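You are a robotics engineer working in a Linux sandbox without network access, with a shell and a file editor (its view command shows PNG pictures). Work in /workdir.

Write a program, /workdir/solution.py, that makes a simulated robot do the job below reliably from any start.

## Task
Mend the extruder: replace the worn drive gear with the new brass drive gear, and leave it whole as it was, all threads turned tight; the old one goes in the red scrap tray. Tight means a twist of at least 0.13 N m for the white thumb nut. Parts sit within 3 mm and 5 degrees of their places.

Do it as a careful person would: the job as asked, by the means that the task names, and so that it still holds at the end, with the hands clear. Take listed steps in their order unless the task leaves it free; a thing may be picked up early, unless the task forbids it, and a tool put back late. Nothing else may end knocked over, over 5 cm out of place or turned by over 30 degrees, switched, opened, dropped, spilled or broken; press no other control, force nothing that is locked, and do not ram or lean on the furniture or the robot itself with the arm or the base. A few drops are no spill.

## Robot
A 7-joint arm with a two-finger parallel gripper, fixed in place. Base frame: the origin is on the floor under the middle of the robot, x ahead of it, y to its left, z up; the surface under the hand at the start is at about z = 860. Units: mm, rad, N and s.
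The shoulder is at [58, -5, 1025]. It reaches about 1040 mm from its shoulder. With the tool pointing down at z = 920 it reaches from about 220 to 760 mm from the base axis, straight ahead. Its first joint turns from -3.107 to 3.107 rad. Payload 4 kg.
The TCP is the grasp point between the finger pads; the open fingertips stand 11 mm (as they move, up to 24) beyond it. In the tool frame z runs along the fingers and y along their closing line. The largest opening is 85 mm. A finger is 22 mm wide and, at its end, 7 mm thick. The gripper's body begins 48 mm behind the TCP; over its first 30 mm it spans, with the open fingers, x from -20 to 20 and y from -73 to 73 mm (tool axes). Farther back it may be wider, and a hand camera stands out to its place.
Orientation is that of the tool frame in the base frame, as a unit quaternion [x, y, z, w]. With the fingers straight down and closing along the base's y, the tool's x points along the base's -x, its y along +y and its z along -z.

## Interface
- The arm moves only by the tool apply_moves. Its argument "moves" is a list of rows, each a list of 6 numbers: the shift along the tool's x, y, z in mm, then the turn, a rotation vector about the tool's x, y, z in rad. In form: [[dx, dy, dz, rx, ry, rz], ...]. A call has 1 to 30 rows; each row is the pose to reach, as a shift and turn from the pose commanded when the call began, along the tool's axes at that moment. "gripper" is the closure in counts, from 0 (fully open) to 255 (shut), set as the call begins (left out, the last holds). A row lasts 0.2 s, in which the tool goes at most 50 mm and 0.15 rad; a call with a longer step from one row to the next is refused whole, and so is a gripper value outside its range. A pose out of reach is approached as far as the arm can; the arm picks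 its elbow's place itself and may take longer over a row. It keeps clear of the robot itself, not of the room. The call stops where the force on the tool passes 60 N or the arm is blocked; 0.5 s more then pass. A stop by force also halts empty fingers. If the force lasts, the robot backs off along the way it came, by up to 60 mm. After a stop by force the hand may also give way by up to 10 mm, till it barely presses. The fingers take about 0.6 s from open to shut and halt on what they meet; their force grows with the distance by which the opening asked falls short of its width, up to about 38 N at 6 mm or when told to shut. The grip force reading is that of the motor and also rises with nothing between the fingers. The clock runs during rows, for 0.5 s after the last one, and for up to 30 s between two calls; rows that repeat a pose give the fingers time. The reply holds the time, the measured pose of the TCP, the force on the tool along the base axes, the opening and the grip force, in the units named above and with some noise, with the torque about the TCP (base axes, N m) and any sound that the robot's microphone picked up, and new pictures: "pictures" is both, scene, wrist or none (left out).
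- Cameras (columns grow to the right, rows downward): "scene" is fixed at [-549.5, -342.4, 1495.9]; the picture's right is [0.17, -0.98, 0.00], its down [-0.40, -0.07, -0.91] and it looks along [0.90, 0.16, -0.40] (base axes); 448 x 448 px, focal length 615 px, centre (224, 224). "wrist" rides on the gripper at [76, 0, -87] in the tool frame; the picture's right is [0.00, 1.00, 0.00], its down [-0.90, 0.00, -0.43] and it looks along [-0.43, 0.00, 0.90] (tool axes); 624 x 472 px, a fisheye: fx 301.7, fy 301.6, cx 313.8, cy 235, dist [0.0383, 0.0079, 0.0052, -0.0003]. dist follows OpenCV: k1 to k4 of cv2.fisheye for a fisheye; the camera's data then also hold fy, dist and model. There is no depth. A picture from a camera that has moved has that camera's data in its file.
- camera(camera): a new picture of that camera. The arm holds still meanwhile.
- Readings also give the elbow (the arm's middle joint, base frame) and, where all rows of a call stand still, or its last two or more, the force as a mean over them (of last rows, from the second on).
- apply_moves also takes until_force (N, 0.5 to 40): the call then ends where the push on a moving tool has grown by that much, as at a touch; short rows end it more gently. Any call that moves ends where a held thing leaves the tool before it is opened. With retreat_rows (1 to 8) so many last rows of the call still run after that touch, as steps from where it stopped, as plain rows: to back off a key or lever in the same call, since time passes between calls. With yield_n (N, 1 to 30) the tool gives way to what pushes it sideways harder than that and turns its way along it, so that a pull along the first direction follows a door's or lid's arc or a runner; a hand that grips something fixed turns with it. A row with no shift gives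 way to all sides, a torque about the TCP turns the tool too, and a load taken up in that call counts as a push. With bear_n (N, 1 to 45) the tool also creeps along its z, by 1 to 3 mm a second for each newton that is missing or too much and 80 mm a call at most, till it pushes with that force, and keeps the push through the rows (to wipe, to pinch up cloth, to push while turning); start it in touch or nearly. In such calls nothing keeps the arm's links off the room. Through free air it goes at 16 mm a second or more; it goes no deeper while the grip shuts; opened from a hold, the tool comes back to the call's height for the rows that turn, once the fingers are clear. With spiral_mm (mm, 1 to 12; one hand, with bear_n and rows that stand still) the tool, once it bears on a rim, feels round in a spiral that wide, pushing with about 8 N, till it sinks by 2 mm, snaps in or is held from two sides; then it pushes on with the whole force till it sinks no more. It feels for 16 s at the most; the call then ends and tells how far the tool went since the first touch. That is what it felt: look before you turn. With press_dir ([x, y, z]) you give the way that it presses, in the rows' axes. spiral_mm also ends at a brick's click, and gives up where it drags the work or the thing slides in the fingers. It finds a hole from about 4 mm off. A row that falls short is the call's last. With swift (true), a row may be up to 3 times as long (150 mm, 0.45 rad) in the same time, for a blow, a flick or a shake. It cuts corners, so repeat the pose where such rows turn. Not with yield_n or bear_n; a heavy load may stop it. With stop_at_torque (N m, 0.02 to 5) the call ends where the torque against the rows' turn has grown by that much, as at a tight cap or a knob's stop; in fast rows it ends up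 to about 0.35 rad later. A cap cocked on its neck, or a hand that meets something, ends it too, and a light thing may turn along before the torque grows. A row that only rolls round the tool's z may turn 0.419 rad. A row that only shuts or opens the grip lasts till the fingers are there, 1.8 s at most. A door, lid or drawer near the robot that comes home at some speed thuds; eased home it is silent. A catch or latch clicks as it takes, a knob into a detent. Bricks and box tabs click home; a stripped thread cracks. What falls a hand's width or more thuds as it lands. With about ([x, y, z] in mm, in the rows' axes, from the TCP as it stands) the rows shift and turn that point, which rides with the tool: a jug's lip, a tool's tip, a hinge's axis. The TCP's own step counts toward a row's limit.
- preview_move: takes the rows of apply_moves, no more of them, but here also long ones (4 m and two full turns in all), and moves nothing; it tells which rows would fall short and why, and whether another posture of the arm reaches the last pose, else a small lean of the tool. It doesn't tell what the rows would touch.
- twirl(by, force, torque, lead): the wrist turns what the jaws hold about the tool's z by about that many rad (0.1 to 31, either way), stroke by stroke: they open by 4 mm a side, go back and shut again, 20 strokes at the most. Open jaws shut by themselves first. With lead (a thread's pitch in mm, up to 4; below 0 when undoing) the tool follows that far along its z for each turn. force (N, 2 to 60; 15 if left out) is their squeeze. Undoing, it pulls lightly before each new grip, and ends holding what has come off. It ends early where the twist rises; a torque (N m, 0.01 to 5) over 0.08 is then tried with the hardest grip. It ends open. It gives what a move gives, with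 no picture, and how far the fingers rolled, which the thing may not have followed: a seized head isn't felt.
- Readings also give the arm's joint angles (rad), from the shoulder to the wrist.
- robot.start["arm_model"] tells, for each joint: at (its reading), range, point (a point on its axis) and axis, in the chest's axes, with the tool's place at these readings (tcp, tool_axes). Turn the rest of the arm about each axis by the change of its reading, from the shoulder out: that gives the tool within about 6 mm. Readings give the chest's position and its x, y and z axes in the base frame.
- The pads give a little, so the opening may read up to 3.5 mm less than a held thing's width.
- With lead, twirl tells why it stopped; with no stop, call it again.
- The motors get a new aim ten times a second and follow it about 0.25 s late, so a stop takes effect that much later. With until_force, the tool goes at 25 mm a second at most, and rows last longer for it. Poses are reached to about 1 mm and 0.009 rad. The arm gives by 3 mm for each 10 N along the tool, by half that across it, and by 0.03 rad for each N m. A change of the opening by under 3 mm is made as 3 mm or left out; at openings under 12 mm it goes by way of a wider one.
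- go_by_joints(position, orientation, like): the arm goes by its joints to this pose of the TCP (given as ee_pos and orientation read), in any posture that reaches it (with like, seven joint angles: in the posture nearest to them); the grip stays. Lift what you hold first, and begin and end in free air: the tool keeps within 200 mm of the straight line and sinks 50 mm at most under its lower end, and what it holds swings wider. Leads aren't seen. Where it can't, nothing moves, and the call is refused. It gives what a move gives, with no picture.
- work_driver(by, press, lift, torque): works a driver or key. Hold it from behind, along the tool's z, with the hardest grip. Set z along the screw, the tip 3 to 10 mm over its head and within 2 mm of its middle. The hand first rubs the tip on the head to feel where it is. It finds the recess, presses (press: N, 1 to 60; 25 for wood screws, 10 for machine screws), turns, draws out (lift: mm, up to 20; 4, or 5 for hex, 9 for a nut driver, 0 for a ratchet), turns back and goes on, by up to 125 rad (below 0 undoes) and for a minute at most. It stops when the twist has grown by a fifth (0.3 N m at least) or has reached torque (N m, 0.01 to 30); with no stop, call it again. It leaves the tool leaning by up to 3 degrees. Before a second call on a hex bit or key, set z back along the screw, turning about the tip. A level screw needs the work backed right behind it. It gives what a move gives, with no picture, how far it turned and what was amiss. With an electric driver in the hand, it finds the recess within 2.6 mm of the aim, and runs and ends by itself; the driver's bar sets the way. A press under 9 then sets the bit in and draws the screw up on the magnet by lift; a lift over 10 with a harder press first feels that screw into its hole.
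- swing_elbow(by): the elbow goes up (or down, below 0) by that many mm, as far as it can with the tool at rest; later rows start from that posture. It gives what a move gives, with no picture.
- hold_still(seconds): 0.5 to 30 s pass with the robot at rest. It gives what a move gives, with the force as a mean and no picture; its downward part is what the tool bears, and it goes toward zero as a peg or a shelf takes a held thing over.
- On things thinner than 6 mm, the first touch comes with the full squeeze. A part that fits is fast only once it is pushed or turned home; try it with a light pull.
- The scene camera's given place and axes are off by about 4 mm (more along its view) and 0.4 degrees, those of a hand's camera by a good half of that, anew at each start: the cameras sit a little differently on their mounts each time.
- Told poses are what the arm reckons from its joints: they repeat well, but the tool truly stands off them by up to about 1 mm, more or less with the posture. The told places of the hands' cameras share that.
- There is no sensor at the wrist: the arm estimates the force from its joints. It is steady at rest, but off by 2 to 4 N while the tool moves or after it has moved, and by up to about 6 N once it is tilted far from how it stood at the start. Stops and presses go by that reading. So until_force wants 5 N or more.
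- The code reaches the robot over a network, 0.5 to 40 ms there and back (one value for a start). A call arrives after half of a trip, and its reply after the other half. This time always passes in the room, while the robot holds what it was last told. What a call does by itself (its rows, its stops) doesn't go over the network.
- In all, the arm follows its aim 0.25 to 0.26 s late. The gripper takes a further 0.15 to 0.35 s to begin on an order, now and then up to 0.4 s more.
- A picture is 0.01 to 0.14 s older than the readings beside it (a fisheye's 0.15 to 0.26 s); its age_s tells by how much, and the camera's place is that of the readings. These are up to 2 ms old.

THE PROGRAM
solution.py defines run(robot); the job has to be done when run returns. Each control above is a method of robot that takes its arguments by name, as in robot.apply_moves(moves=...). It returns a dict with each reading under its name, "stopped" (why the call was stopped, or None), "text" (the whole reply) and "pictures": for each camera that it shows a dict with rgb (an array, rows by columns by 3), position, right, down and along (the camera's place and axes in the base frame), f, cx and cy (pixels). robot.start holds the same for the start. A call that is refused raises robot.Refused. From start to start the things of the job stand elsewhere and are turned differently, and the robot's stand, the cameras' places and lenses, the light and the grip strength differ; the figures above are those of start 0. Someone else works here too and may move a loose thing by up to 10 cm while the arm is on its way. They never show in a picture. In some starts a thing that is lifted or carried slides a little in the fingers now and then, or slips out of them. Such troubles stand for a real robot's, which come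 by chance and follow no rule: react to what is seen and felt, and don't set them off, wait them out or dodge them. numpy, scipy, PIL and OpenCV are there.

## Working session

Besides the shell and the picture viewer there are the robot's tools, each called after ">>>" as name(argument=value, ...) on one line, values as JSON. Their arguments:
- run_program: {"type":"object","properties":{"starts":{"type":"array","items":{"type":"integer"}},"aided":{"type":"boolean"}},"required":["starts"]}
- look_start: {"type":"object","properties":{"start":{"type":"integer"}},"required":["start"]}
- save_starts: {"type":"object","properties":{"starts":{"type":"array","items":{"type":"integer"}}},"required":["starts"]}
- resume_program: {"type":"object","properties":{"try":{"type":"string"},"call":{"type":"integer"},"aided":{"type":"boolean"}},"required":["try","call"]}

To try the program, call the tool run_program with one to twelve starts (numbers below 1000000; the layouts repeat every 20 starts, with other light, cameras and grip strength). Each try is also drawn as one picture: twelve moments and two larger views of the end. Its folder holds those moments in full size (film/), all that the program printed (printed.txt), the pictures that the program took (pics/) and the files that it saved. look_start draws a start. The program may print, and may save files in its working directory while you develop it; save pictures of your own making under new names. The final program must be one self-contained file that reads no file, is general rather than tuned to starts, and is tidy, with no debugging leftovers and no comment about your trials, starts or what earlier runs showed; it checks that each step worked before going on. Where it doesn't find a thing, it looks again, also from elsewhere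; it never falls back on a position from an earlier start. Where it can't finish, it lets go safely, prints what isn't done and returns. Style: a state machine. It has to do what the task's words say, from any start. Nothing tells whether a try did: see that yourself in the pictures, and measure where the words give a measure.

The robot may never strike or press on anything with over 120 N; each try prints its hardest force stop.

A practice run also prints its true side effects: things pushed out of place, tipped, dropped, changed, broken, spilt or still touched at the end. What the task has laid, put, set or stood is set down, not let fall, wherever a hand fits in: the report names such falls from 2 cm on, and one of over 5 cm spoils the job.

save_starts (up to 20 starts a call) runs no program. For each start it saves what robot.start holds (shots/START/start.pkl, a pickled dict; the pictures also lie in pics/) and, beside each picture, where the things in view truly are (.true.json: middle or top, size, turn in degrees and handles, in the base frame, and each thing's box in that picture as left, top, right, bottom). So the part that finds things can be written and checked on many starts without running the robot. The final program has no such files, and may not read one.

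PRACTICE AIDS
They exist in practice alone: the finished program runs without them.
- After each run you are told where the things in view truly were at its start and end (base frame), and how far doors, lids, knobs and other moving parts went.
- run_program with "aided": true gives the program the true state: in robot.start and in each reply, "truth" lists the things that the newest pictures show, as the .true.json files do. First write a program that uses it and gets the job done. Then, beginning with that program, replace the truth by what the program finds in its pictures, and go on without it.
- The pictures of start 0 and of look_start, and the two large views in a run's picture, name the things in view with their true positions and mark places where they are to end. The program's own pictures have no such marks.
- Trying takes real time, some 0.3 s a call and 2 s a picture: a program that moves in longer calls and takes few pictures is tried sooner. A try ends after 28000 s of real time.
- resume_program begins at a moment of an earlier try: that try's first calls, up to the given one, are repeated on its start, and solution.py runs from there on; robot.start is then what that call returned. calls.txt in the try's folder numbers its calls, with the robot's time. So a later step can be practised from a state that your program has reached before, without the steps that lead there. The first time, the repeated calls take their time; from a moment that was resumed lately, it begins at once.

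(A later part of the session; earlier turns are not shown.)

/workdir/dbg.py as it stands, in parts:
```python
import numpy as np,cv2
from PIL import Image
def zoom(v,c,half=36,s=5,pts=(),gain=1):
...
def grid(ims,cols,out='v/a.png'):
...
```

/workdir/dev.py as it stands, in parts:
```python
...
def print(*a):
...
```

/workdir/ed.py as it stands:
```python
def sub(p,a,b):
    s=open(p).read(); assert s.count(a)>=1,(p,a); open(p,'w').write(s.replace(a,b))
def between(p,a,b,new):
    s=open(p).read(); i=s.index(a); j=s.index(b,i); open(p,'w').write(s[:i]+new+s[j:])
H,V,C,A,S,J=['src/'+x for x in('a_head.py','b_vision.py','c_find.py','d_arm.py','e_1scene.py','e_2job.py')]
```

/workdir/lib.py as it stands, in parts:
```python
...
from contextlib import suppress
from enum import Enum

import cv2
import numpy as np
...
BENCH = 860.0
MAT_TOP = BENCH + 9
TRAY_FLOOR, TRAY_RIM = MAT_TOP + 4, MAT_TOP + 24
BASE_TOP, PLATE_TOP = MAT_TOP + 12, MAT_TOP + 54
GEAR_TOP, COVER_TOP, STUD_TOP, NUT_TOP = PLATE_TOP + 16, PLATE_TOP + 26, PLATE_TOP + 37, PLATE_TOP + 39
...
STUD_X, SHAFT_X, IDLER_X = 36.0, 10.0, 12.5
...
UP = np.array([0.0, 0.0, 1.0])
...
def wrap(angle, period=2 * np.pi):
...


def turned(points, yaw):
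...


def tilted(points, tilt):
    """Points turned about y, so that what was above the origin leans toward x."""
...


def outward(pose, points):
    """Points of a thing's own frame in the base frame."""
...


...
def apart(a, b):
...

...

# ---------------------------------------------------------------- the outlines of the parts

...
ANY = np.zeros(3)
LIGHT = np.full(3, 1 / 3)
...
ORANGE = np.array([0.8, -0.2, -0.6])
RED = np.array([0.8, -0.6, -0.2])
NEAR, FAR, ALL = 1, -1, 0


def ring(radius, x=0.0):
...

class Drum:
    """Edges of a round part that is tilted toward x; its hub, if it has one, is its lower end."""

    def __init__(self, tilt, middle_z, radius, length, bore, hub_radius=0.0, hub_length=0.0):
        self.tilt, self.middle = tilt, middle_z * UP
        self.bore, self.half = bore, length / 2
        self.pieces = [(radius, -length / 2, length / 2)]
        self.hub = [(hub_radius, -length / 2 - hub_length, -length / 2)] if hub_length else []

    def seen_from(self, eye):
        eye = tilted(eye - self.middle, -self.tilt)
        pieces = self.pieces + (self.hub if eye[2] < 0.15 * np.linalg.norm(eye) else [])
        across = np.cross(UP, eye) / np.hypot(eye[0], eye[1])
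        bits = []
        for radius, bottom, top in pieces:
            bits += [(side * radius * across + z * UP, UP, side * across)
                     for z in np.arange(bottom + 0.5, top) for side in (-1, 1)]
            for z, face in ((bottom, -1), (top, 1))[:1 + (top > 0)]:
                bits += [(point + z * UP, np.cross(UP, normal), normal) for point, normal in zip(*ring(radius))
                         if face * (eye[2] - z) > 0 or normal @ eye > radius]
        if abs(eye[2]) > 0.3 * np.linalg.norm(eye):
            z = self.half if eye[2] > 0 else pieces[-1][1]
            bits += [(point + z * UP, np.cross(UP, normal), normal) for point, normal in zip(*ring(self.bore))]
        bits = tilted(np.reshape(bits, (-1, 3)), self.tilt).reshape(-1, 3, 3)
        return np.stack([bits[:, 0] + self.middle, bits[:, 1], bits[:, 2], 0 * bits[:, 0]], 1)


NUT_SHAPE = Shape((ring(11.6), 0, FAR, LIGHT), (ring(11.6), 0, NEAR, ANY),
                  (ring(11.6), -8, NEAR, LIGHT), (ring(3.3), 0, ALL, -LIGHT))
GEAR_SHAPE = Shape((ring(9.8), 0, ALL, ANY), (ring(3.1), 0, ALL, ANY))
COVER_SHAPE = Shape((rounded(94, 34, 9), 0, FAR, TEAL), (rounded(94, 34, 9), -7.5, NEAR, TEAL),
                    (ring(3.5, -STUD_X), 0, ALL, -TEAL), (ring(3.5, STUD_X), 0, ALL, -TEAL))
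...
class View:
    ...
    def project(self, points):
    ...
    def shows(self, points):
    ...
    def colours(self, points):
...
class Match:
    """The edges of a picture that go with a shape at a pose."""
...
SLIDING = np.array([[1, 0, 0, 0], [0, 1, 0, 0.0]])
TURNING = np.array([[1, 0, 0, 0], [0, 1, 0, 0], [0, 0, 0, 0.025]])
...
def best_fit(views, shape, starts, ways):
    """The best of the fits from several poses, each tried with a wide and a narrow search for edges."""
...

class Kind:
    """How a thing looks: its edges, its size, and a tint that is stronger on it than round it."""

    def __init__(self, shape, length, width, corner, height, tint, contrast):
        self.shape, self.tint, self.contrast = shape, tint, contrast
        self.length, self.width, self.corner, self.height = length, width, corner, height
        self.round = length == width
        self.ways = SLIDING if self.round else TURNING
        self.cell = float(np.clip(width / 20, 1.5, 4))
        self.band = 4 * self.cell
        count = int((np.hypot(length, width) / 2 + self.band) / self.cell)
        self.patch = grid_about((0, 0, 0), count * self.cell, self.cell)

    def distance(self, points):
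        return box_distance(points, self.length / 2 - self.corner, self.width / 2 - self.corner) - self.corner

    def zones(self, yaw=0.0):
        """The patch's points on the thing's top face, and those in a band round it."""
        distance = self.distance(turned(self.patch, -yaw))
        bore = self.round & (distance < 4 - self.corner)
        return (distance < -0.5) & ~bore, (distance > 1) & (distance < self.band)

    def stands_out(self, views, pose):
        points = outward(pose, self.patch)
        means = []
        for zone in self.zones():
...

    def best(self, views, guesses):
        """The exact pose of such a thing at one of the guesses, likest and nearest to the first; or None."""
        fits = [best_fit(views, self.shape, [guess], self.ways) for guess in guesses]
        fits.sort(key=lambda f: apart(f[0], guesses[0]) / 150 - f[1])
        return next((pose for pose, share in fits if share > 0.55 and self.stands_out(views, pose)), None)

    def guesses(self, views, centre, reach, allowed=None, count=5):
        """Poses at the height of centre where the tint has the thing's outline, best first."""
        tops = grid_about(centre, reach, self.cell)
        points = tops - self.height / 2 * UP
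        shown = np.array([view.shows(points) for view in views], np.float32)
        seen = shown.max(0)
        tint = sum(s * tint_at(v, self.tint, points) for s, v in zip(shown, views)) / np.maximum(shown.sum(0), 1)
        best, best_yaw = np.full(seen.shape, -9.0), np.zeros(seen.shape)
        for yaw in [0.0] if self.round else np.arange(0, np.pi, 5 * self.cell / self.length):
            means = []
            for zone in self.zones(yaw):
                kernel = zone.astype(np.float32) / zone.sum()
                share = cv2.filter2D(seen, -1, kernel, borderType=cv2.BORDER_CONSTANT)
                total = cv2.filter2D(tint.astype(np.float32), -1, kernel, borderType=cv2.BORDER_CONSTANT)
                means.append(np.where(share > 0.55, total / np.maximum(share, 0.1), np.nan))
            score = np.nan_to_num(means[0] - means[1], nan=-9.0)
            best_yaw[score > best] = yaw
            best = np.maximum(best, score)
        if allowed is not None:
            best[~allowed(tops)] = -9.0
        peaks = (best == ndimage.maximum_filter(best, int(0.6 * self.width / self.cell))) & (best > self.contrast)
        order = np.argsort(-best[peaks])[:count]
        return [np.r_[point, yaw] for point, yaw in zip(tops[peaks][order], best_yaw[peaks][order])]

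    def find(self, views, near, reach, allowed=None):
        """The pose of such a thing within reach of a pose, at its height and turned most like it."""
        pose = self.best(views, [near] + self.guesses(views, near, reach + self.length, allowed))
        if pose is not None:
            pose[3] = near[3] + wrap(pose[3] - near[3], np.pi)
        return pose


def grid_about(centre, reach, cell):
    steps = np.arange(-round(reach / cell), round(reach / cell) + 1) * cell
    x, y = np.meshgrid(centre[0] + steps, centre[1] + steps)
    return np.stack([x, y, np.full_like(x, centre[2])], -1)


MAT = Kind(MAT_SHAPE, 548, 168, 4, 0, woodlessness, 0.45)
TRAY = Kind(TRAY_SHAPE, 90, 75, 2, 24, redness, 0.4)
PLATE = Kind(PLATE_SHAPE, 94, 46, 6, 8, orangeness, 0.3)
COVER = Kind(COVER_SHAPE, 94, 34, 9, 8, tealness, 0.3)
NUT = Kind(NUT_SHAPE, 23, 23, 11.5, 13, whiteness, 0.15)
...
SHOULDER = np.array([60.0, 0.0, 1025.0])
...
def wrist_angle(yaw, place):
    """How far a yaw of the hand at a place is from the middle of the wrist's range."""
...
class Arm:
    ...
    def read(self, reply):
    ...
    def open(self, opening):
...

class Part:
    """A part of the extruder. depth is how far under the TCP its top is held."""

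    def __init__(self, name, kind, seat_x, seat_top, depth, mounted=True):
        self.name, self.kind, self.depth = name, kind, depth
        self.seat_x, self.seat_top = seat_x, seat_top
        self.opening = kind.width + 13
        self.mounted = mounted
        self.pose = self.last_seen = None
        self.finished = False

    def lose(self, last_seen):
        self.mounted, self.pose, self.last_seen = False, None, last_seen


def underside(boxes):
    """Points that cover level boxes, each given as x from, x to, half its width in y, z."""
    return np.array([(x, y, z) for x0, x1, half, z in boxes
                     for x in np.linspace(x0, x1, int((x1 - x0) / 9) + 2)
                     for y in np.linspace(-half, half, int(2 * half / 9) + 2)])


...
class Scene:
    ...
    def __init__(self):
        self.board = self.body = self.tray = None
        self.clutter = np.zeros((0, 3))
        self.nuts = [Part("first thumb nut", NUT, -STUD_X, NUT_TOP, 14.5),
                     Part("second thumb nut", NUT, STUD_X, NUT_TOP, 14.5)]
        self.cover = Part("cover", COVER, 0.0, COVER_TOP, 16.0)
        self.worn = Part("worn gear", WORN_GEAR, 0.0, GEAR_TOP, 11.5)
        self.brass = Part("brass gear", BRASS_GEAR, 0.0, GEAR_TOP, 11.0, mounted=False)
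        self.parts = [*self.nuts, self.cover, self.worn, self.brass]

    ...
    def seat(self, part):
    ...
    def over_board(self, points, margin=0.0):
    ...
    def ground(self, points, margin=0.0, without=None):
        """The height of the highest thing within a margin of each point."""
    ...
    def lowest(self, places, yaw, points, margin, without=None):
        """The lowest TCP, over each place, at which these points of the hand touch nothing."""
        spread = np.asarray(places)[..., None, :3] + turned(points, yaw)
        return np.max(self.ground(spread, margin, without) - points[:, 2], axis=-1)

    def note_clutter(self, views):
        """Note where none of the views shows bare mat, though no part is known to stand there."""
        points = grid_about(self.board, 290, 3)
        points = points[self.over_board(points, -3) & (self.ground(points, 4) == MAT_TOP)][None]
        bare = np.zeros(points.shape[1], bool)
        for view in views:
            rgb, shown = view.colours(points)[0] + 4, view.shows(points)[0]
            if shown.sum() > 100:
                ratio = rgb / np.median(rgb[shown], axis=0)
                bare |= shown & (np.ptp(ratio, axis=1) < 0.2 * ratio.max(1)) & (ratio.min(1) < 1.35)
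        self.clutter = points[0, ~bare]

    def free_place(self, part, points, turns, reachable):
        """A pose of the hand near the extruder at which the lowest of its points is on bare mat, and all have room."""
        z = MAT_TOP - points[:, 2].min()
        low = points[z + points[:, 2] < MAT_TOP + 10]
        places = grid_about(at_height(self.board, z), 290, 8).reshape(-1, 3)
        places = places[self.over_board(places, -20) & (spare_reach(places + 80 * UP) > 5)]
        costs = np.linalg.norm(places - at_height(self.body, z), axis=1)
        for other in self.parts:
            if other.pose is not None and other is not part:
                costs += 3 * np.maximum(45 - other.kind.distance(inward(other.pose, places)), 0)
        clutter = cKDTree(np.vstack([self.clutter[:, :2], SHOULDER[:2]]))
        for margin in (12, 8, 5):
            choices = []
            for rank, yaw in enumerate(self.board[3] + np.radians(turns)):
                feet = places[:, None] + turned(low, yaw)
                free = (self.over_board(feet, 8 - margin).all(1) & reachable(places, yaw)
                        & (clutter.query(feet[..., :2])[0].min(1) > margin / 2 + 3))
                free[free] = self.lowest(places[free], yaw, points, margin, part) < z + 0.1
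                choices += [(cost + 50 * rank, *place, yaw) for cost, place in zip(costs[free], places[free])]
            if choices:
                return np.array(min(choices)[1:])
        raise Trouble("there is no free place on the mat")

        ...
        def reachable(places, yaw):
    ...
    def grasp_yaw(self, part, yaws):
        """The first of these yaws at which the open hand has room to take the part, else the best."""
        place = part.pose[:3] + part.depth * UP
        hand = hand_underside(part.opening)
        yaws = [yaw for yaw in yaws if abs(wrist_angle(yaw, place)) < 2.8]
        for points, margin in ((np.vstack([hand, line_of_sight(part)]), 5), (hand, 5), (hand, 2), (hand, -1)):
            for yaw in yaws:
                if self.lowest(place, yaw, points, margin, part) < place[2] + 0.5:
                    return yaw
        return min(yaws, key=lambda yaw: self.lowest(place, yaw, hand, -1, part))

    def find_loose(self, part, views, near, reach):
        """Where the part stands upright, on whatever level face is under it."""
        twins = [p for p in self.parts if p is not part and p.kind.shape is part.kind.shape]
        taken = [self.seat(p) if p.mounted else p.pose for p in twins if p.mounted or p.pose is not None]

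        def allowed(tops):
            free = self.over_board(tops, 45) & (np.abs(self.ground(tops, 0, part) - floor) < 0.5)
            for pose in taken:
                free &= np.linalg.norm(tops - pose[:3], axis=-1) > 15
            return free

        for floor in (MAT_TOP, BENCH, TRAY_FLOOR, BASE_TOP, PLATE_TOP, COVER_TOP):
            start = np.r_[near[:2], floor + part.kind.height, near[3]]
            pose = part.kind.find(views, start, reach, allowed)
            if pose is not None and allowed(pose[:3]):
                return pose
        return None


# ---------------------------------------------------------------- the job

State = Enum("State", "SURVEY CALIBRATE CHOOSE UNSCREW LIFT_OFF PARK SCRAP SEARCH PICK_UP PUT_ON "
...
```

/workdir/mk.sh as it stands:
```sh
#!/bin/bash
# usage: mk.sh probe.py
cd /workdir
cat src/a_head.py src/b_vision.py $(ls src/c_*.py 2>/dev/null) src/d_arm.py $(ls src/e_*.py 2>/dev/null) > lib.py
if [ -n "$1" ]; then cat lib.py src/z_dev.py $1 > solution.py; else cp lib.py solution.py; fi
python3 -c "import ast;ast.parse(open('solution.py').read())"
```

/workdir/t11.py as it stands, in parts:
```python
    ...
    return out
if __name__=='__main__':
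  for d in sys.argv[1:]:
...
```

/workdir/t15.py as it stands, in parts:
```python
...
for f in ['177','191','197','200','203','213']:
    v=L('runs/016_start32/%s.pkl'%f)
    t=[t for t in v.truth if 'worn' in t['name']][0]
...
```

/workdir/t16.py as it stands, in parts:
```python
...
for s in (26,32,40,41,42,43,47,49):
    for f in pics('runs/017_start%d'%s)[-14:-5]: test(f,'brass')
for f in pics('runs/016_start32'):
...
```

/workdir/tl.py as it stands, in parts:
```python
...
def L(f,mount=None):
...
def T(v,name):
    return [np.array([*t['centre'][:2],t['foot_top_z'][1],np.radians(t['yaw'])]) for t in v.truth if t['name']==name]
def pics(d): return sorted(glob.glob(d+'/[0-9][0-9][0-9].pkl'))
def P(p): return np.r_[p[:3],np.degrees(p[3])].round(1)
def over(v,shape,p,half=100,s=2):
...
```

View /workdir/v/a.png

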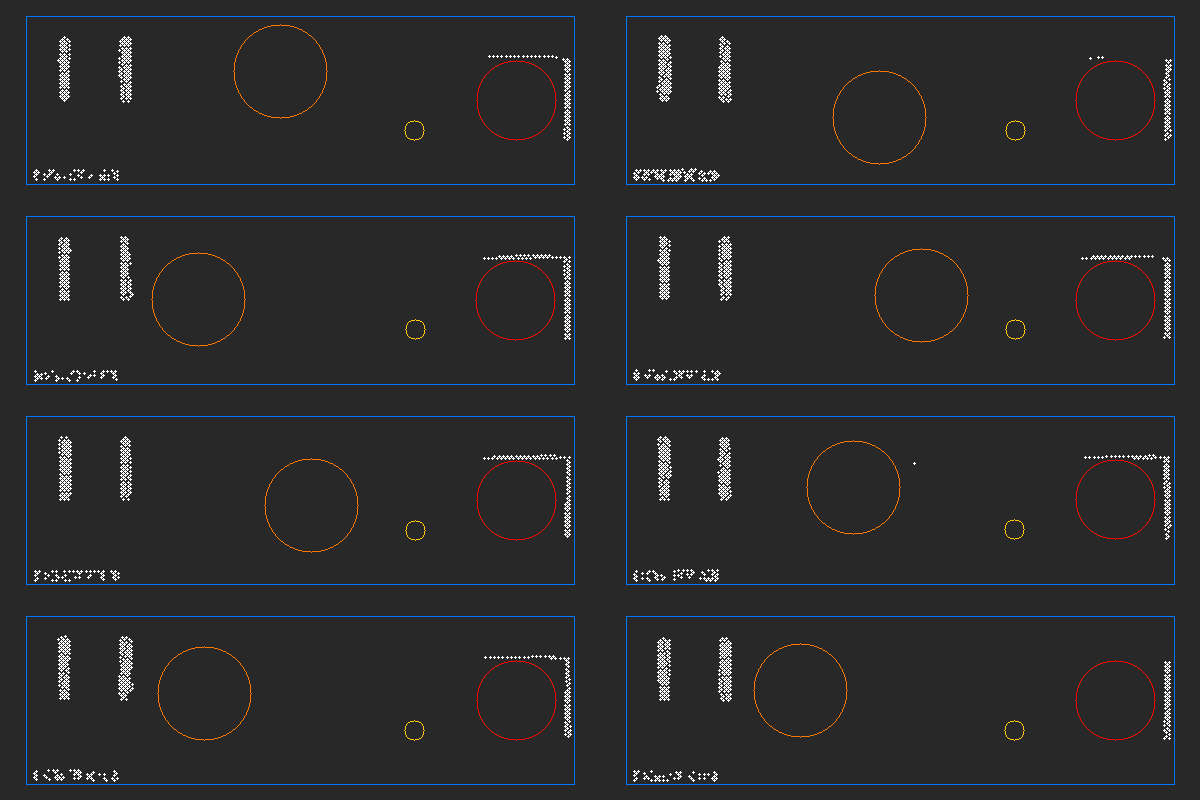

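```bash
cd /workdir && cp -r src src_v2 && cat > e1.py <<'EOF'
from ed import *
# ---- vision
between(V,'class Drum:','NUT_SHAPE =','''class Drum:
    """Edges of a round part that leans toward -x. Each piece: its radius, where it begins and ends."""

    def __init__(self, lean, tone, bore, *pieces):
        self.lean, self.tone, self.pieces = lean, tone, pieces
        rims = [(radius, z, face) for radius, *ends in pieces for z, face in zip(ends, (-1, 1))]
        rims += [(bore, min(z for _, z, _ in rims), -1), (bore, max(z for _, z, _ in rims), 1)]
        self.rims = np.array([(point + z * UP, np.cross(UP, normal), normal + face * UP)
                              for radius, z, face in rims for point, normal in zip(*ring(radius))])
        heights = tilted(self.rims[:, 0], -lean)[:, 2]
        self.middle, self.height = -heights.max() * UP, np.ptp(heights)

    def pierced(self, points, toward):
        """Whether the ray from each point passes through the part."""
        rays = points[:, None] + np.geomspace(0.5, 24, 16)[:, None] * toward
        out, z = np.hypot(rays[..., 0], rays[..., 1]), rays[..., 2]
        return np.any([(out < r - 0.1) & (low + 0.1 < z) & (z < high - 0.1) for r, low, high in self.pieces], (0, 2))

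    def seen_from(self, eye):
        sight = tilted(eye - self.middle, self.lean) / np.linalg.norm(eye - self.middle)
        across = np.cross(UP, sight) / np.hypot(sight[0], sight[1])
        bits = np.vstack([self.rims, [(side * r * across + z * UP, UP, side * across) for r, low, high in self.pieces
                                      for z in np.arange(low + 0.5, high) for side in (-1, 1)]])
        bits = bits[~self.pierced(bits[:, 0], sight)]
        tones = np.where(self.pierced(bits[:, 0], -sight)[:, None], ANY, self.tone)
        points, directions, normals = (tilted(bits[:, k], -self.lean) for k in range(3))
        return np.stack([points + self.middle, directions, normals, tones], 1)


''')
sub(V,'RED = np.array([0.8, -0.6, -0.2])\n','RED = np.array([0.8, -0.6, -0.2])\nYELLOW = np.array([0.55, 0.25, -0.6])\n')
# ---- kinds
between(C,'class Kind:','    def distance','''class Kind:
    """How a thing looks: its edges, its size, and a tint that is stronger on it than round it.

    A part is held with its top at depth under the TCP; lean tells how far it has fallen over.
    """

    def __init__(self, shape, length, width, corner, height, tint, contrast, depth=0.0, lean=0.0):
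        self.shape, self.tint, self.contrast = shape, tint, contrast
        self.length, self.width, self.corner, self.height = length, width, corner, height
        self.depth, self.lean = depth, lean
        self.round = length == width and lean in (0.0, np.pi)
        self.ways = SLIDING if self.round else TURNING
        self.cell = float(np.clip(width / 20, 1.5, 4))
        self.band = 4 * self.cell
        count = int((np.hypot(length, width) / 2 + self.band) / self.cell)
        self.patch = grid_about((0, 0, 0), count * self.cell, self.cell)

''')
sub(C,'''        bore = self.round & (distance < 4 - self.corner)''','''        bore = self.round & (distance < 4 - self.corner)''')
between(C,'    def best(self','    def guesses','''    def best(self, views, guesses):
        """The exact pose of such a thing at one of the guesses, likest and nearest to the first, and its share."""
        turns = np.outer(np.arange(0, 2 * np.pi, np.pi / 4) if self.lean and not self.round else [0], [0, 0, 0, 1])
        fits = [best_fit(views, self.shape, guess + turns, self.ways) for guess in guesses]
        fits.sort(key=lambda f: apart(f[0], guesses[0]) / 150 - f[1])
        return next((f for f in fits if f[1] > 0.55 and self.stands_out(views, f[0])), (None, 0.0))

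''')
sub(C,'5 * self.cell / self.length)','5 * self.cell / max(self.length, self.width))')
between(C,'    def find(self','def grid_about','''    def find(self, views, near, reach, allowed):
        """The pose of such a thing within reach of a pose, at its height and turned most like it, and its share."""
        guesses = [near] if allowed(near[:3]) else []
        guesses += self.guesses(views, near, reach + max(self.length, self.width), allowed, 2 if self.lean else 5)
        pose, share = self.best(views, guesses)
        if pose is None or not allowed(pose[:3]):
            return None, 0.0
        if not self.lean:
            pose[3] = near[3] + wrap(pose[3] - near[3], np.pi)
        return pose, share


def fallen(degrees, length, width, tint, *drum):
    """The kind of a round part that leans so far; it is held by its middle, with the fingers off the floor."""
    shape = Drum(np.radians(degrees), *drum)
    depth = max(shape.middle[2] + 18.5, 26 - shape.height)
    return Kind(shape, length, width, min(length, width) / 2, shape.height, tint, 0.15, depth, shape.lean)


''')
s=open(C).read(); i=s.index('COVER = Kind')
s=s[:i]+'''COVER = Kind(COVER_SHAPE, 94, 34, 9, 8, tealness, 0.3, depth=16.0)
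NUT = Kind(NUT_SHAPE, 23, 23, 11.5, 13, whiteness, 0.15, depth=14.5)
BRASS_GEAR = Kind(GEAR_SHAPE, 20, 20, 10, 16, brassiness, 0.15, depth=11.0)
WORN_GEAR = Kind(GEAR_SHAPE, 20, 20, 10, 16, darkness, 0.1, depth=11.5)
FALLEN_NUTS = [fallen(degrees, length, 23, whiteness, LIGHT, 3.3, (11.6, -4, 4), (7, -9, -4))
               for degrees, length in ((27, 22), (47, 19), (90, 10), (180, 23))]
FALLEN_BRASS_GEAR = fallen(90, 16, 20, brassiness, YELLOW, 3.1, (9.8, -8, 8))
# On its side, the worn gear is known by the bright groove round its middle.
FALLEN_WORN_GEAR = fallen(90, 6, 20, whiteness, -LIGHT, 3.1, (9.8, -8, 8), (9.9, -2, 2))
'''
open(C,'w').write(s)
# ---- scene
between(S,'class Part:','def underside','''class Part:
    """A part of the extruder; of the kinds that it can look like, the first is the upright one."""

    def __init__(self, name, kinds, seat_x, seat_top, mounted=True):
        self.name, self.kinds, self.kind = name, kinds, kinds[0]
        self.seat_x, self.seat_top = seat_x, seat_top
        self.opening = self.kind.width + 13
        self.mounted, self.raised = mounted, 0.0
        self.pose = self.last_seen = None
        self.finished = False

    @property
    def depth(self):
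        return self.kind.depth

    def lose(self, last_seen):
        self.mounted, self.pose, self.last_seen, self.kind = False, None, last_seen, self.kinds[0]


''')
between(S,'        self.nuts = [Part','        self.parts =','''        self.nuts = [Part("first thumb nut", [NUT, *FALLEN_NUTS], -STUD_X, NUT_TOP),
                     Part("second thumb nut", [NUT, *FALLEN_NUTS], STUD_X, NUT_TOP)]
        self.cover = Part("cover", [COVER], 0.0, COVER_TOP)
        self.worn = Part("worn gear", [WORN_GEAR, FALLEN_WORN_GEAR], 0.0, GEAR_TOP)
        self.brass = Part("brass gear", [BRASS_GEAR, FALLEN_BRASS_GEAR], 0.0, GEAR_TOP, mounted=False)
''')
sub(S,'self.clutter = np.zeros((0, 3))','self.clutter = np.zeros((0, 2))')
between(S,'        spread = np.asarray','    def note_clutter','''        spread = np.asarray(places)[..., None, :3] + turned(points, yaw)
        cluttered = np.isfinite(cKDTree(self.clutter).query(spread[..., :2], distance_upper_bound=margin / 2 + 3)[0])
        heights = np.maximum(self.ground(spread, margin, without), cluttered * (MAT_TOP + 10))
        return np.max(heights - points[:, 2], axis=-1)

''')
sub(S,'self.clutter = points[0, ~bare]','self.clutter = points[0, ~bare, :2]')
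sub(S,'''        clutter = cKDTree(np.vstack([self.clutter[:, :2], SHOULDER[:2]]))
''','')
between(S,'                feet = places','                free[free]','''                free = self.over_board(places[:, None] + turned(low, yaw), 8 - margin).all(1) & reachable(places, yaw)
''')
sub(S,'''yaws = [yaw for yaw in yaws if abs(wrist_angle(yaw, place)) < 2.8]''','''yaws = [yaw for yaw in yaws if abs(wrist_angle(yaw, place)) < 2.8] or yaws''')
s=open(S).read(); i=s.index('    def find_loose')
s=s[:i]+'''    def find_loose(self, part, views, near, reach):
        """Note where the part is, on whatever level face, and which way up; true if it was found."""
        twins = [p for p in self.parts if p is not part and p.kinds[0].shape is part.kinds[0].shape]
        taken = [self.seat(p) if p.mounted else p.pose for p in twins if p.mounted or p.pose is not None]

        def allowed(tops):
            free = self.over_board(tops, 45) & (np.abs(self.ground(tops, 0, part) - floor) < 0.5)
            for pose in taken:
                free &= np.linalg.norm(tops - pose[:3], axis=-1) > 15
            return free

        part.lose(near)
        best = 0.0
        for kind, floor in product(part.kinds, (MAT_TOP, BENCH, TRAY_FLOOR, BASE_TOP, PLATE_TOP, COVER_TOP)):
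            pose, share = kind.find(views, np.r_[near[:2], floor + kind.height, near[3]], reach, allowed)
            if share > best + 0.04:
                part.pose, part.kind, best = pose, kind, share
            if best > 0.8:
                break
        return part.pose is not None
'''
open(S,'w').write(s)
sub(H,'from enum import Enum\n','from enum import Enum\nfrom itertools import product\n')
EOF
python3 e1.py && ./mk.sh && cat > t14.py <<'EOF'
from tl import *
import time
KINDS={'nut':[NUT,*FALLEN_NUTS],'brass':[BRASS_GEAR,FALLEN_BRASS_GEAR],'worn':[WORN_GEAR,FALLEN_WORN_GEAR]}
def test(f,key):
    v=L(f)
    for t in v.truth:
        if key in t['name'] and t['foot_top_z'][0]<875:
            c=np.array(t['centre'],float)
            if np.linalg.norm(c-v.tcp)<30 and v.tcp[2]<905 or not v.shows(c[None])[0]: continue
            t0=time.time(); out=''
            for k in KINDS[key]:
                p,q=k.find([v],np.r_[c[:2]+[9,-7],MAT_TOP+k.height,0],25,lambda p:np.ones(p.shape[:-1],bool))
                out+=' | %d: '%np.degrees(k.lean)+('-' if p is None else '%.2f (%.1f) y%d'%(q,apart(p,c),np.degrees(wrap(p[3]))))
            print(f[-15:],key,'tilt',t['tilt'],'d%d'%np.linalg.norm(v.place-c),out,'%.1fs'%(time.time()-t0))
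if __name__=='__main__':
  print([(round(k.height,1),round(k.depth,1)) for ks in KINDS.values() for k in ks])
  for s in (26,42,47):
    for f in pics('runs/017_start%d'%s)[-6:]: test(f,'nut')
  for s in (26,32,40,41,42,43,47,49):
    for f in pics('runs/017_start%d'%s)[-9:-5]: test(f,'brass')
  for f in pics('runs/016_start32'):
    if 174<int(f[-7:-4])<215: test(f,'worn')
EOF
python3 t14.py
```

```text
[(13, 14.5), (np.float64(20.0), np.float64(9.7)), (np.float64(22.5), np.float64(7.3)), (np.float64(23.2), np.float64(6.9)), (np.float64(13.0), np.float64(13.0)), (16, 11.0), (np.float64(19.6), np.float64(8.7)), (16, 11.5), (np.float64(19.8), np.float64(8.6))]
start26/175.pkl nut tilt 0 d148  | 0: 0.94 (1.3) y0 | 27: 0.57 (3.3) y-136 | 47: - | 90: - | 180: - 3.4s
start26/192.pkl nut tilt 33 d212  | 0: - | 27: 0.86 (0.6) y-27 | 47: 0.65 (1.1) y-31 | 90: - | 180: - 3.5s
start26/195.pkl nut tilt 33 d214  | 0: 0.64 (1.3) y0 | 27: 0.86 (0.9) y-25 | 47: 0.63 (1.3) y-30 | 90: - | 180: - 3.2s
start26/198.pkl nut tilt 33 d220  | 0: - | 27: 0.92 (0.8) y-32 | 47: 0.71 (1.5) y-32 | 90: - | 180: - 3.3s
start42/168.pkl nut tilt 0 d145  | 0: 0.98 (1.4) y0 | 27: - | 47: 0.56 (0.2) y-83 | 90: - | 180: - 3.3s
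start42/185.pkl nut tilt 23 d211  | 0: 0.77 (1.3) y0 | 27: 0.83 (0.9) y-58 | 47: 0.57 (0.9) y-65 | 90: - | 180: - 3.4s
start42/188.pkl nut tilt 23 d214  | 0: 0.75 (1.4) y0 | 27: 0.79 (1.2) y-57 | 47: 0.62 (1.2) y-70 | 90: - | 180: - 3.2s
start42/191.pkl nut tilt 23 d218  | 0: 0.78 (1.9) y0 | 27: 0.88 (1.9) y-98 | 47: 0.61 (1.6) y-33 | 90: - | 180: - 3.4s
start47/171.pkl nut tilt 0 d143  | 0: 0.97 (1.0) y0 | 27: - | 47: - | 90: - | 180: - 3.4s
start47/189.pkl nut tilt 180 d210  | 0: 1.00 (1.1) y0 | 27: 0.67 (2.1) y-109 | 47: 0.55 (1.3) y-112 | 90: - | 180: 0.80 (1.2) y0 3.5s
start47/192.pkl nut tilt 180 d211  | 0: 1.00 (1.3) y0 | 27: 0.68 (3.0) y-46 | 47: 0.56 (1.6) y-102 | 90: - | 180: 0.87 (1.4) y0 3.6s
start47/195.pkl nut tilt 180 d218  | 0: 0.65 (1.9) y0 | 27: 0.70 (1.7) y42 | 47: 0.56 (2.1) y-99 | 90: - | 180: 0.72 (1.2) y0 3.7s
start26/165.pkl brass tilt 90 d212  | 0: - | 90: 0.73 (1.7) y136 0.7s
start26/168.pkl brass tilt 90 d212  | 0: - | 90: 0.62 (2.0) y-42 0.7s
start26/171.pkl brass tilt 90 d219  | 0: - | 90: 0.67 (1.4) y-42 0.6s
start26/175.pkl brass tilt 90 d166  | 0: - | 90: 0.72 (1.9) y137 0.6s
start32/147.pkl brass tilt 90 d207  | 0: - | 90: 0.65 (0.6) y-108 1.1s
start32/150.pkl brass tilt 90 d208  | 0: - | 90: 0.71 (0.8) y72 1.1s
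start32/153.pkl brass tilt 90 d217  | 0: - | 90: - 1.1s
start40/149.pkl brass tilt 90 d209  | 0: - | 90: 0.80 (1.1) y134 1.1s
start40/152.pkl brass tilt 90 d210  | 0: - | 90: 0.62 (1.3) y137 1.1s
start40/155.pkl brass tilt 90 d216  | 0: - | 90: 0.67 (1.1) y-46 1.1s
start40/159.pkl brass tilt 90 d176  | 0: - | 90: 0.60 (0.9) y-51 1.0s
start41/154.pkl brass tilt 90 d213  | 0: - | 90: 0.60 (1.4) y133 1.1s
start41/157.pkl brass tilt 90 d213  | 0: 0.57 (2.3) y0 | 90: 0.66 (1.3) y-43 1.2s
start41/160.pkl brass tilt 90 d219  | 0: - | 90: 0.66 (1.3) y-43 1.2s
start41/164.pkl brass tilt 90 d127  | 0: - | 90: - 1.1s
start42/158.pkl brass tilt 90 d210  | 0: - | 90: 0.67 (1.4) y134 1.1s
start42/161.pkl brass tilt 90 d211  | 0: 0.55 (1.9) y0 | 90: 0.71 (1.5) y131 1.1s
start42/164.pkl brass tilt 90 d216  | 0: - | 90: 0.80 (1.5) y-43 0.8s
start42/168.pkl brass tilt 90 d130  | 0: - | 90: - 0.8s
start43/178.pkl brass tilt 90 d211  | 0: 0.58 (0.3) y0 | 90: 0.60 (1.8) y126 1.1s
start43/181.pkl brass tilt 90 d210  | 0: - | 90: 0.58 (2.8) y-135 1.2s
start43/184.pkl brass tilt 90 d217  | 0: - | 90: 0.58 (1.2) y136 1.3s
start43/188.pkl brass tilt 90 d125  | 0: - | 90: - 1.1s
start47/161.pkl brass tilt 90 d206  | 0: 0.56 (1.4) y0 | 90: 0.65 (1.0) y134 1.2s
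start47/164.pkl brass tilt 90 d207  | 0: - | 90: - 1.2s
start47/167.pkl brass tilt 90 d214  | 0: - | 90: - 1.2s
start49/154.pkl brass tilt 90 d214  | 0: - | 90: 0.63 (1.1) y-41 1.1s
start49/157.pkl brass tilt 90 d216  | 0: - | 90: 0.67 (0.9) y134 1.2s
start49/160.pkl brass tilt 90 d221  | 0: - | 90: 0.82 (1.0) y136 1.1s
start32/177.pkl worn tilt 0 d145  | 0: 0.81 (0.9) y0 | 90: - 1.0s
start32/191.pkl worn tilt 90 d223  | 0: - | 90: 0.69 (1.3) y150 1.2s
start32/197.pkl worn tilt 90 d256  | 0: 0.71 (15.6) y0 | 90: 0.73 (1.4) y150 1.2s
start32/200.pkl worn tilt 90 d212  | 0: - | 90: 0.76 (0.7) y150 1.2s
start32/203.pkl worn tilt 90 d263  | 0: - | 90: 0.66 (1.7) y150 1.1s
start32/206.pkl worn tilt 90 d311  | 0: - | 90: 0.72 (2.0) y151 1.2s
start32/213.pkl worn tilt 90 d232  | 0: - | 90: 0.71 (2.2) y-29 1.3s
```

```bash
cd /workdir && cat > t15.py <<'EOF'
from tl import *
ims=[]
k=FALLEN_BRASS_GEAR
for f in ['41/164','42/168','43/188','26/175','32/153','47/164','47/167','43/181']:
    v=L('runs/017_start%s.pkl'%f)
    t=[t for t in v.truth if 'brass' in t['name']][0]
    p,q=best_fit([v],k.shape,[np.r_[t['centre'][:2],MAT_TOP+k.height,np.radians(t['yaw']+90)]],TURNING)
    print(f,t['centre'],t['yaw']+90,P(p),q,k.stands_out([v],p))
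    m=Match(v,k.shape,p,2)
    ims.append(zoom(v,np.array(t['centre']),40,4,[(v.project(outward(p,m.points)),(0,0,255)),(m.found[m.weight>.25],(255,0,0))]))
grid(ims,4)
EOF
python3 t15.py
```

```text
41/164 [551.0, -158.0, 879.0] -45.0 [ 550.3 -159.   888.6  -50. ] 0.44785276073619634 True
42/168 [645.0, -153.0, 879.0] -45.0 [ 642.7 -153.1  888.6  -48.1] 0.3619631901840491 True
43/188 [593.0, -122.0, 879.0] -47.0 [ 591.2 -120.1  888.6  -44.3] 0.5398773006134969 True
26/175 [561.0, -51.0, 879.0] 136.0 [559.9 -52.6 888.6 137.3] 0.7346938775510204 True
32/153 [576.0, -91.0, 879.0] 253.0 [576.6 -90.4 888.6 251.5] 0.5276073619631901 True
47/164 [574.0, -203.0, 879.0] -47.0 [ 575.7 -203.   888.6  -48.1] 0.5030674846625767 True
47/167 [574.0, -203.0, 879.0] -47.0 [ 575.5 -203.3  888.6  -44.2] 0.4723926380368098 True
43/181 [593.0, -122.0, 879.0] -47.0 [ 592.4 -120.7  888.6  -44.9] 0.5705521472392638 True
```

View /workdir/v/a.png

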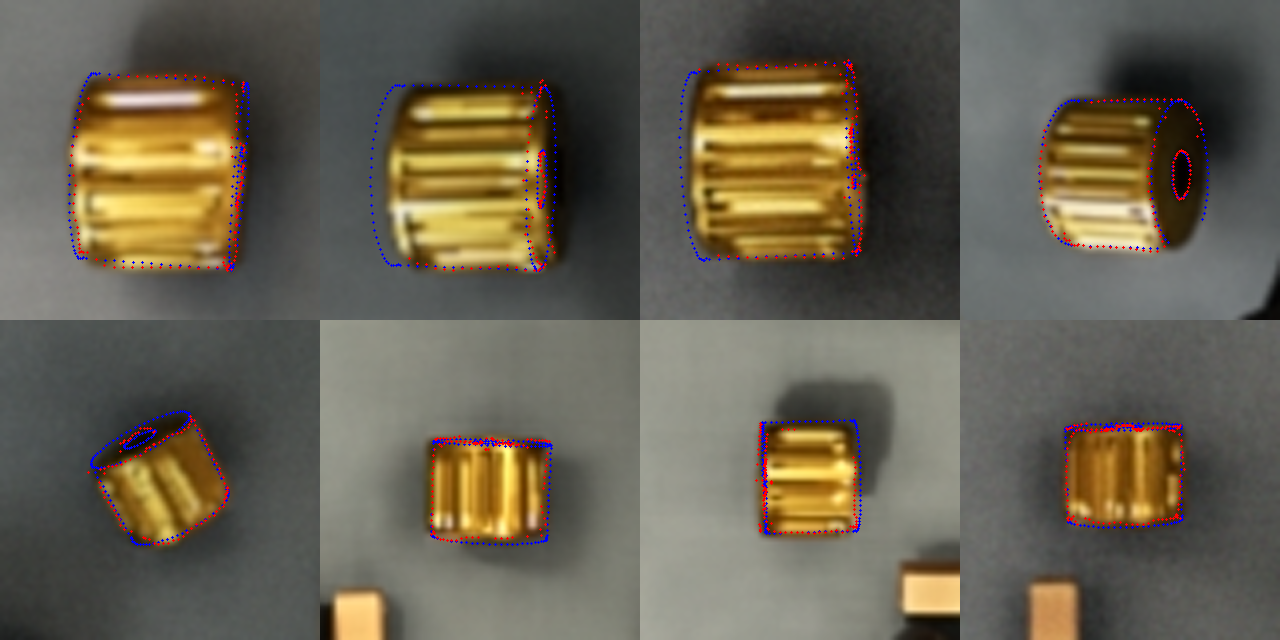

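```bash
cd /workdir && cat > t18.py <<'EOF'
from tl import *
from multiprocessing import Pool
data=[]
for s in (26,32,40,41,42,43,47,49):
    for f in pics('runs/017_start%d'%s)[-9:]:
        v=L(f)
        for t in v.truth:
            if 'brass' in t['name'] and t['tilt']==90 and v.shows(np.array([t['centre']],float))[0] and np.linalg.norm(v.place-t['centre'])<260: data.append((v,t))
def ev(a):
    r,h,tone=a
    k=fallen(90,16,20,brassiness,{'Y':YELLOW,'A':ANY,'Z':np.array([.4,.35,-.75])}[tone],3.1,(r,-h,h))
    qs=[];qw=[]
    for v,t in data:
        qs.append(best_fit([v],k.shape,[np.r_[t['centre'][:2],MAT_TOP+10+r,np.radians(t['yaw']+90)]],TURNING)[1])
        qw.append(best_fit([v],k.shape,[np.r_[t['centre'][:2],MAT_TOP+10+r,np.radians(t['yaw'])]],TURNING)[1])
    return a,np.mean(qs).round(2),np.sort(qs)[:5].round(2),np.mean(qw).round(2),np.sort(np.array(qs)-qw)[:4].round(2)
print(len(data))
with Pool(4) as p:
    for x in p.map(ev,[(r,h,t) for t in 'YA' for r in(9.3,9.6,9.8) for h in (7.1,7.4,7.7)]): print(*x)
EOF
nproc; OMP_NUM_THREADS=1 python3 t18.py
```

```text
2
51
(9.3, 7.1, 'Y') 0.6 [0.38 0.46 0.46 0.47 0.48] 0.51 [-0.18 -0.09 -0.08 -0.07]
(9.3, 7.4, 'Y') 0.63 [0.37 0.38 0.47 0.48 0.49] 0.5 [-0.12 -0.06 -0.06 -0.06]
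(9.3, 7.7, 'Y') 0.64 [0.31 0.41 0.43 0.43 0.45] 0.48 [-0.15 -0.14 -0.05 -0.04]
(9.6, 7.1, 'Y') 0.6 [0.42 0.42 0.45 0.45 0.45] 0.5 [-0.12 -0.12 -0.07 -0.07]
(9.6, 7.4, 'Y') 0.63 [0.37 0.43 0.45 0.48 0.48] 0.49 [-0.14 -0.08 -0.07 -0.  ]
(9.6, 7.7, 'Y') 0.65 [0.34 0.37 0.42 0.43 0.45] 0.48 [-0.16 -0.12 -0.07 -0.06]
(9.8, 7.1, 'Y') 0.6 [0.4  0.42 0.43 0.47 0.49] 0.5 [-0.12 -0.11 -0.11 -0.05]
(9.8, 7.4, 'Y') 0.63 [0.35 0.42 0.48 0.48 0.49] 0.48 [-0.14 -0.11 -0.03 -0.02]
(9.8, 7.7, 'Y') 0.63 [0.29 0.35 0.39 0.42 0.46] 0.47 [-0.19 -0.17 -0.07 -0.04]
(9.3, 7.1, 'A') 0.65 [0.46 0.5  0.5  0.51 0.51] 0.56 [-0.15 -0.09 -0.07 -0.04]
(9.3, 7.4, 'A') 0.67 [0.43 0.5  0.52 0.52 0.54] 0.56 [-0.21 -0.17 -0.17 -0.1 ]
(9.3, 7.7, 'A') 0.69 [0.48 0.49 0.5  0.5  0.51] 0.54 [-0.12 -0.11 -0.07 -0.02]
(9.6, 7.1, 'A') 0.67 [0.49 0.5  0.5  0.53 0.53] 0.54 [-0.11 -0.08 -0.04 -0.02]
(9.6, 7.4, 'A') 0.69 [0.43 0.48 0.5  0.5  0.51] 0.54 [-0.17 -0.15 -0.14 -0.08]
(9.6, 7.7, 'A') 0.71 [0.45 0.45 0.51 0.52 0.55] 0.53 [-0.06 -0.04 -0.03  0.01]
(9.8, 7.1, 'A') 0.67 [0.52 0.54 0.54 0.55 0.56] 0.55 [-0.12 -0.05 -0.04 -0.02]
(9.8, 7.4, 'A') 0.69 [0.37 0.47 0.5  0.52 0.53] 0.55 [-0.15 -0.12 -0.11 -0.11]
(9.8, 7.7, 'A') 0.7 [0.35 0.44 0.48 0.51 0.56] 0.52 [-0.19 -0.06 -0.04 -0.03]
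```

```bash
cd /workdir && cat > e2.py <<'EOF'
from ed import *
sub(V,'''    def __init__(self, lean, tone, bore, *pieces):
        self.lean, self.tone, self.pieces = lean, tone, pieces''','''    def __init__(self, lean, bore, *pieces):
        self.lean, self.pieces = lean, pieces''')
between(V,'    def pierced(self','NUT_SHAPE =','''    def seen_from(self, eye):
        sight = tilted(eye - self.middle, self.lean) / np.linalg.norm(eye - self.middle)
        across = np.cross(UP, sight) / np.hypot(sight[0], sight[1])
        bits = np.vstack([self.rims, [(side * r * across + z * UP, UP, side * across) for r, low, high in self.pieces
                                      for z in np.arange(low + 0.5, high) for side in (-1, 1)]])
        rays = bits[:, :1] + np.geomspace(0.5, 24, 16)[:, None] * sight
        out, z = np.hypot(rays[..., 0], rays[..., 1]), rays[..., 2]
        hidden = np.any([(out < r - 0.1) & (low + 0.1 < z) & (z < high - 0.1) for r, low, high in self.pieces], (0, 2))
        points, directions, normals = (tilted(bits[~hidden, k], -self.lean) for k in range(3))
        return np.stack([points + self.middle, directions, normals, 0 * points], 1)


''')
sub(V,'normal + face * UP)','normal)')
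sub(V,'''        rims = [(radius, z, face) for radius, *ends in pieces for z, face in zip(ends, (-1, 1))]
        rims += [(bore, min(z for _, z, _ in rims), -1), (bore, max(z for _, z, _ in rims), 1)]
''','''        rims = [(radius, z) for radius, *ends in pieces for z in ends]
        rims += [(bore, end(z for _, z in rims)) for end in (min, max)]
''')
sub(V,'for radius, z, face in rims','for radius, z in rims')
sub(V,'YELLOW = np.array([0.55, 0.25, -0.6])\n','')
s=open(V).read()
s+='''

def tooth_yaw(view, pose):
    """Direction of the teeth of a gear that lies on its side."""
    light = view.colours(grid_about(pose - [0, 0, 1, 0], 4.5, 0.5)).mean(2)
    slope_y, slope_x = np.gradient(light)
    return float(np.angle(np.sum((slope_x + 1j * slope_y) ** 2)) / 2 + np.pi / 2)
'''
open(V,'w').write(s)
c=open(C).read(); i=c.index('def grid_about'); j=c.index('MAT = Kind'); g=c[i:j]; open(C,'w').write(c[:i]+c[j:])
sub(V,'# ---------------------------------------------------------------- the outlines',g+'# ---------------------------------------------------------------- the outlines')
between(C,'class Kind:','        self.ways =','''class Kind:
    """How a thing looks: its edges, its size, and a tint that is stronger on it than round it.

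    A part is held with its top at depth under the TCP.
    """
    lean, least_share = 0.0, 0.55

    def __init__(self, shape, length, width, corner, height, tint, contrast, depth=0.0):
        self.shape, self.tint, self.contrast, self.depth = shape, tint, contrast, depth
        self.length, self.width, self.corner, self.height = length, width, corner, height
        self.round = length == width
''')
sub(C,'if f[1] > 0.55 and','if f[1] > self.least_share and')
between(C,'def fallen(','MAT = Kind','''class Fallen(Kind):
    """How a round part looks that has fallen over. It is held by its middle, with the fingers off the floor."""
    least_share = 0.45

    def __init__(self, degrees, length, width, tint, *drum):
        self.lean = np.radians(degrees)
        shape = Drum(self.lean, *drum)
        depth = max(shape.middle[2] + 18.5, 26 - shape.height)
        super().__init__(shape, length, width, min(length, width) / 2, shape.height, tint, 0.3, depth)


''')
sub(C,'[fallen(degrees, length, 23, whiteness, LIGHT,','[Fallen(degrees, length, 23, whiteness,')
sub(C,'fallen(90, 16, 20, brassiness, YELLOW, 3.1, (9.8, -8, 8))','Fallen(90, 16, 20, brassiness, 3.1, (9.6, -7.7, 7.7))')
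sub(C,'fallen(90, 6, 20, whiteness, -LIGHT,','Fallen(90, 6, 20, whiteness,')
EOF
python3 e2.py && ./mk.sh && sed -i "s/np.degrees(wrap(p\[3\]))))/np.degrees(wrap(p[3])))+(' tooth %d'%np.degrees(wrap(tooth_yaw(v,p)-np.radians(t['yaw']+90),np.pi)) if k is FALLEN_BRASS_GEAR else ''))/" t14.py && python3 t14.py
```

```text
[(13, 14.5), (np.float64(20.0), np.float64(9.7)), (np.float64(22.5), np.float64(7.3)), (np.float64(23.2), np.float64(6.9)), (np.float64(13.0), np.float64(13.0)), (16, 11.0), (np.float64(19.2), np.float64(8.9)), (16, 11.5), (np.float64(19.8), np.float64(8.6))]
start26/175.pkl nut tilt 0 d148  | 0: 0.94 (1.3) y0 | 27: 0.55 (3.3) y-136 | 47: 0.52 (1.0) y-141 | 90: - | 180: - 3.6s
start26/192.pkl nut tilt 33 d212  | 0: - | 27: 0.86 (0.6) y-26 | 47: 0.65 (1.1) y-31 | 90: - | 180: - 3.4s
start26/195.pkl nut tilt 33 d214  | 0: 0.64 (1.3) y0 | 27: 0.86 (1.0) y-29 | 47: 0.63 (1.3) y-29 | 90: - | 180: - 2.7s
start26/198.pkl nut tilt 33 d220  | 0: - | 27: 0.91 (0.8) y-32 | 47: 0.72 (1.5) y-32 | 90: 0.48 (3.0) y-11 | 180: - 3.4s
start42/168.pkl nut tilt 0 d145  | 0: 0.98 (1.4) y0 | 27: 0.54 (3.4) y-136 | 47: 0.56 (0.2) y-84 | 90: - | 180: - 3.3s
start42/185.pkl nut tilt 23 d211  | 0: 0.77 (1.3) y0 | 27: 0.84 (0.9) y-58 | 47: 0.54 (0.9) y-65 | 90: 0.45 (0.3) y8 | 180: - 2.9s
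start42/188.pkl nut tilt 23 d214  | 0: 0.75 (1.4) y0 | 27: 0.79 (1.2) y-57 | 47: 0.62 (1.2) y-69 | 90: 0.47 (0.2) y8 | 180: - 2.8s
start42/191.pkl nut tilt 23 d218  | 0: 0.78 (1.9) y0 | 27: 0.87 (1.9) y-98 | 47: 0.61 (1.6) y-30 | 90: 0.55 (7.2) y177 | 180: - 2.9s
start47/171.pkl nut tilt 0 d143  | 0: 0.97 (1.0) y0 | 27: - | 47: 0.53 (2.0) y-77 | 90: - | 180: - 3.7s
start47/189.pkl nut tilt 180 d210  | 0: 1.00 (1.1) y0 | 27: 0.72 (2.1) y-109 | 47: 0.56 (1.2) y-111 | 90: 0.52 (8.4) y65 | 180: 0.81 (1.2) y0 2.9s
start47/192.pkl nut tilt 180 d211  | 0: 1.00 (1.3) y0 | 27: 0.73 (2.7) y-82 | 47: 0.56 (1.5) y-50 | 90: 0.47 (7.4) y98 | 180: 0.87 (1.4) y0 2.8s
start47/195.pkl nut tilt 180 d218  | 0: 0.65 (1.9) y0 | 27: 0.72 (1.8) y42 | 47: 0.58 (2.1) y-100 | 90: - | 180: 0.72 (1.2) y0 3.0s
start26/165.pkl brass tilt 90 d212  | 0: - | 90: 0.82 (1.8) y136 tooth -3 0.7s
start26/168.pkl brass tilt 90 d212  | 0: - | 90: 0.67 (1.7) y133 tooth 0 0.7s
start26/171.pkl brass tilt 90 d219  | 0: - | 90: 0.93 (1.3) y135 tooth 0 0.7s
start26/175.pkl brass tilt 90 d166  | 0: - | 90: 0.57 (2.0) y-149 tooth -1 0.7s
start32/147.pkl brass tilt 90 d207  | 0: - | 90: 0.62 (5.9) y-108 tooth 0 1.1s
start32/150.pkl brass tilt 90 d208  | 0: - | 90: 0.68 (1.0) y76 tooth 0 1.1s
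start32/153.pkl brass tilt 90 d217  | 0: - | 90: 0.60 (0.0) y74 tooth -4 1.1s
start40/149.pkl brass tilt 90 d209  | 0: - | 90: 0.89 (0.8) y134 tooth 1 1.0s
start40/152.pkl brass tilt 90 d210  | 0: - | 90: 0.80 (0.8) y-45 tooth 2 1.1s
start40/155.pkl brass tilt 90 d216  | 0: - | 90: 0.80 (0.8) y-46 tooth 0 1.1s
start40/159.pkl brass tilt 90 d176  | 0: - | 90: 0.55 (4.8) y117 tooth 0 1.1s
start41/154.pkl brass tilt 90 d213  | 0: - | 90: 0.78 (1.1) y-45 tooth 0 1.0s
start41/157.pkl brass tilt 90 d213  | 0: 0.57 (2.3) y0 | 90: 0.75 (1.3) y-44 tooth 0 1.1s
start41/160.pkl brass tilt 90 d219  | 0: - | 90: 0.80 (0.9) y133 tooth -1 1.1s
start41/164.pkl brass tilt 90 d127  | 0: - | 90: 0.62 (1.8) y-135 tooth 1 1.0s
start42/158.pkl brass tilt 90 d210  | 0: - | 90: 0.86 (1.5) y134 tooth 0 0.6s
start42/161.pkl brass tilt 90 d211  | 0: 0.55 (1.9) y0 | 90: 0.83 (1.4) y-47 tooth -3 0.7s
start42/164.pkl brass tilt 90 d216  | 0: - | 90: 0.88 (1.3) y134 tooth 0 0.8s
start42/168.pkl brass tilt 90 d130  | 0: - | 90: - 0.8s
start43/178.pkl brass tilt 90 d211  | 0: 0.58 (0.3) y0 | 90: 0.75 (2.2) y133 tooth 4 1.2s
start43/181.pkl brass tilt 90 d210  | 0: - | 90: 0.70 (1.6) y134 tooth 1 1.1s
start43/184.pkl brass tilt 90 d217  | 0: - | 90: 0.70 (2.0) y132 tooth -1 1.2s
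start43/188.pkl brass tilt 90 d125  | 0: - | 90: 0.65 (2.0) y135 tooth 0 1.1s
start47/161.pkl brass tilt 90 d206  | 0: 0.56 (1.4) y0 | 90: 0.71 (0.5) y132 tooth 1 1.2s
start47/164.pkl brass tilt 90 d207  | 0: - | 90: 0.66 (1.3) y132 tooth -1 1.1s
start47/167.pkl brass tilt 90 d214  | 0: - | 90: 0.57 (0.7) y-45 tooth 1 1.1s
start49/154.pkl brass tilt 90 d214  | 0: - | 90: 0.74 (0.7) y-44 tooth -1 1.2s
start49/157.pkl brass tilt 90 d216  | 0: - | 90: 0.71 (0.9) y-46 tooth 0 1.2s
start49/160.pkl brass tilt 90 d221  | 0: - | 90: 0.90 (0.7) y-43 tooth 0 1.2s
start32/177.pkl worn tilt 0 d145  | 0: 0.81 (0.9) y0 | 90: - 1.2s
start32/191.pkl worn tilt 90 d223  | 0: - | 90: 0.77 (1.2) y150 1.4s
start32/197.pkl worn tilt 90 d256  | 0: 0.71 (15.6) y0 | 90: 0.80 (1.4) y149 1.3s
start32/200.pkl worn tilt 90 d212  | 0: - | 90: 0.90 (0.6) y150 1.1s
start32/203.pkl worn tilt 90 d263  | 0: - | 90: 0.76 (1.7) y-29 1.2s
start32/206.pkl worn tilt 90 d311  | 0: - | 90: 0.81 (1.8) y150 1.2s
start32/213.pkl worn tilt 90 d232  | 0: - | 90: 0.80 (2.2) y-29 1.4s
```

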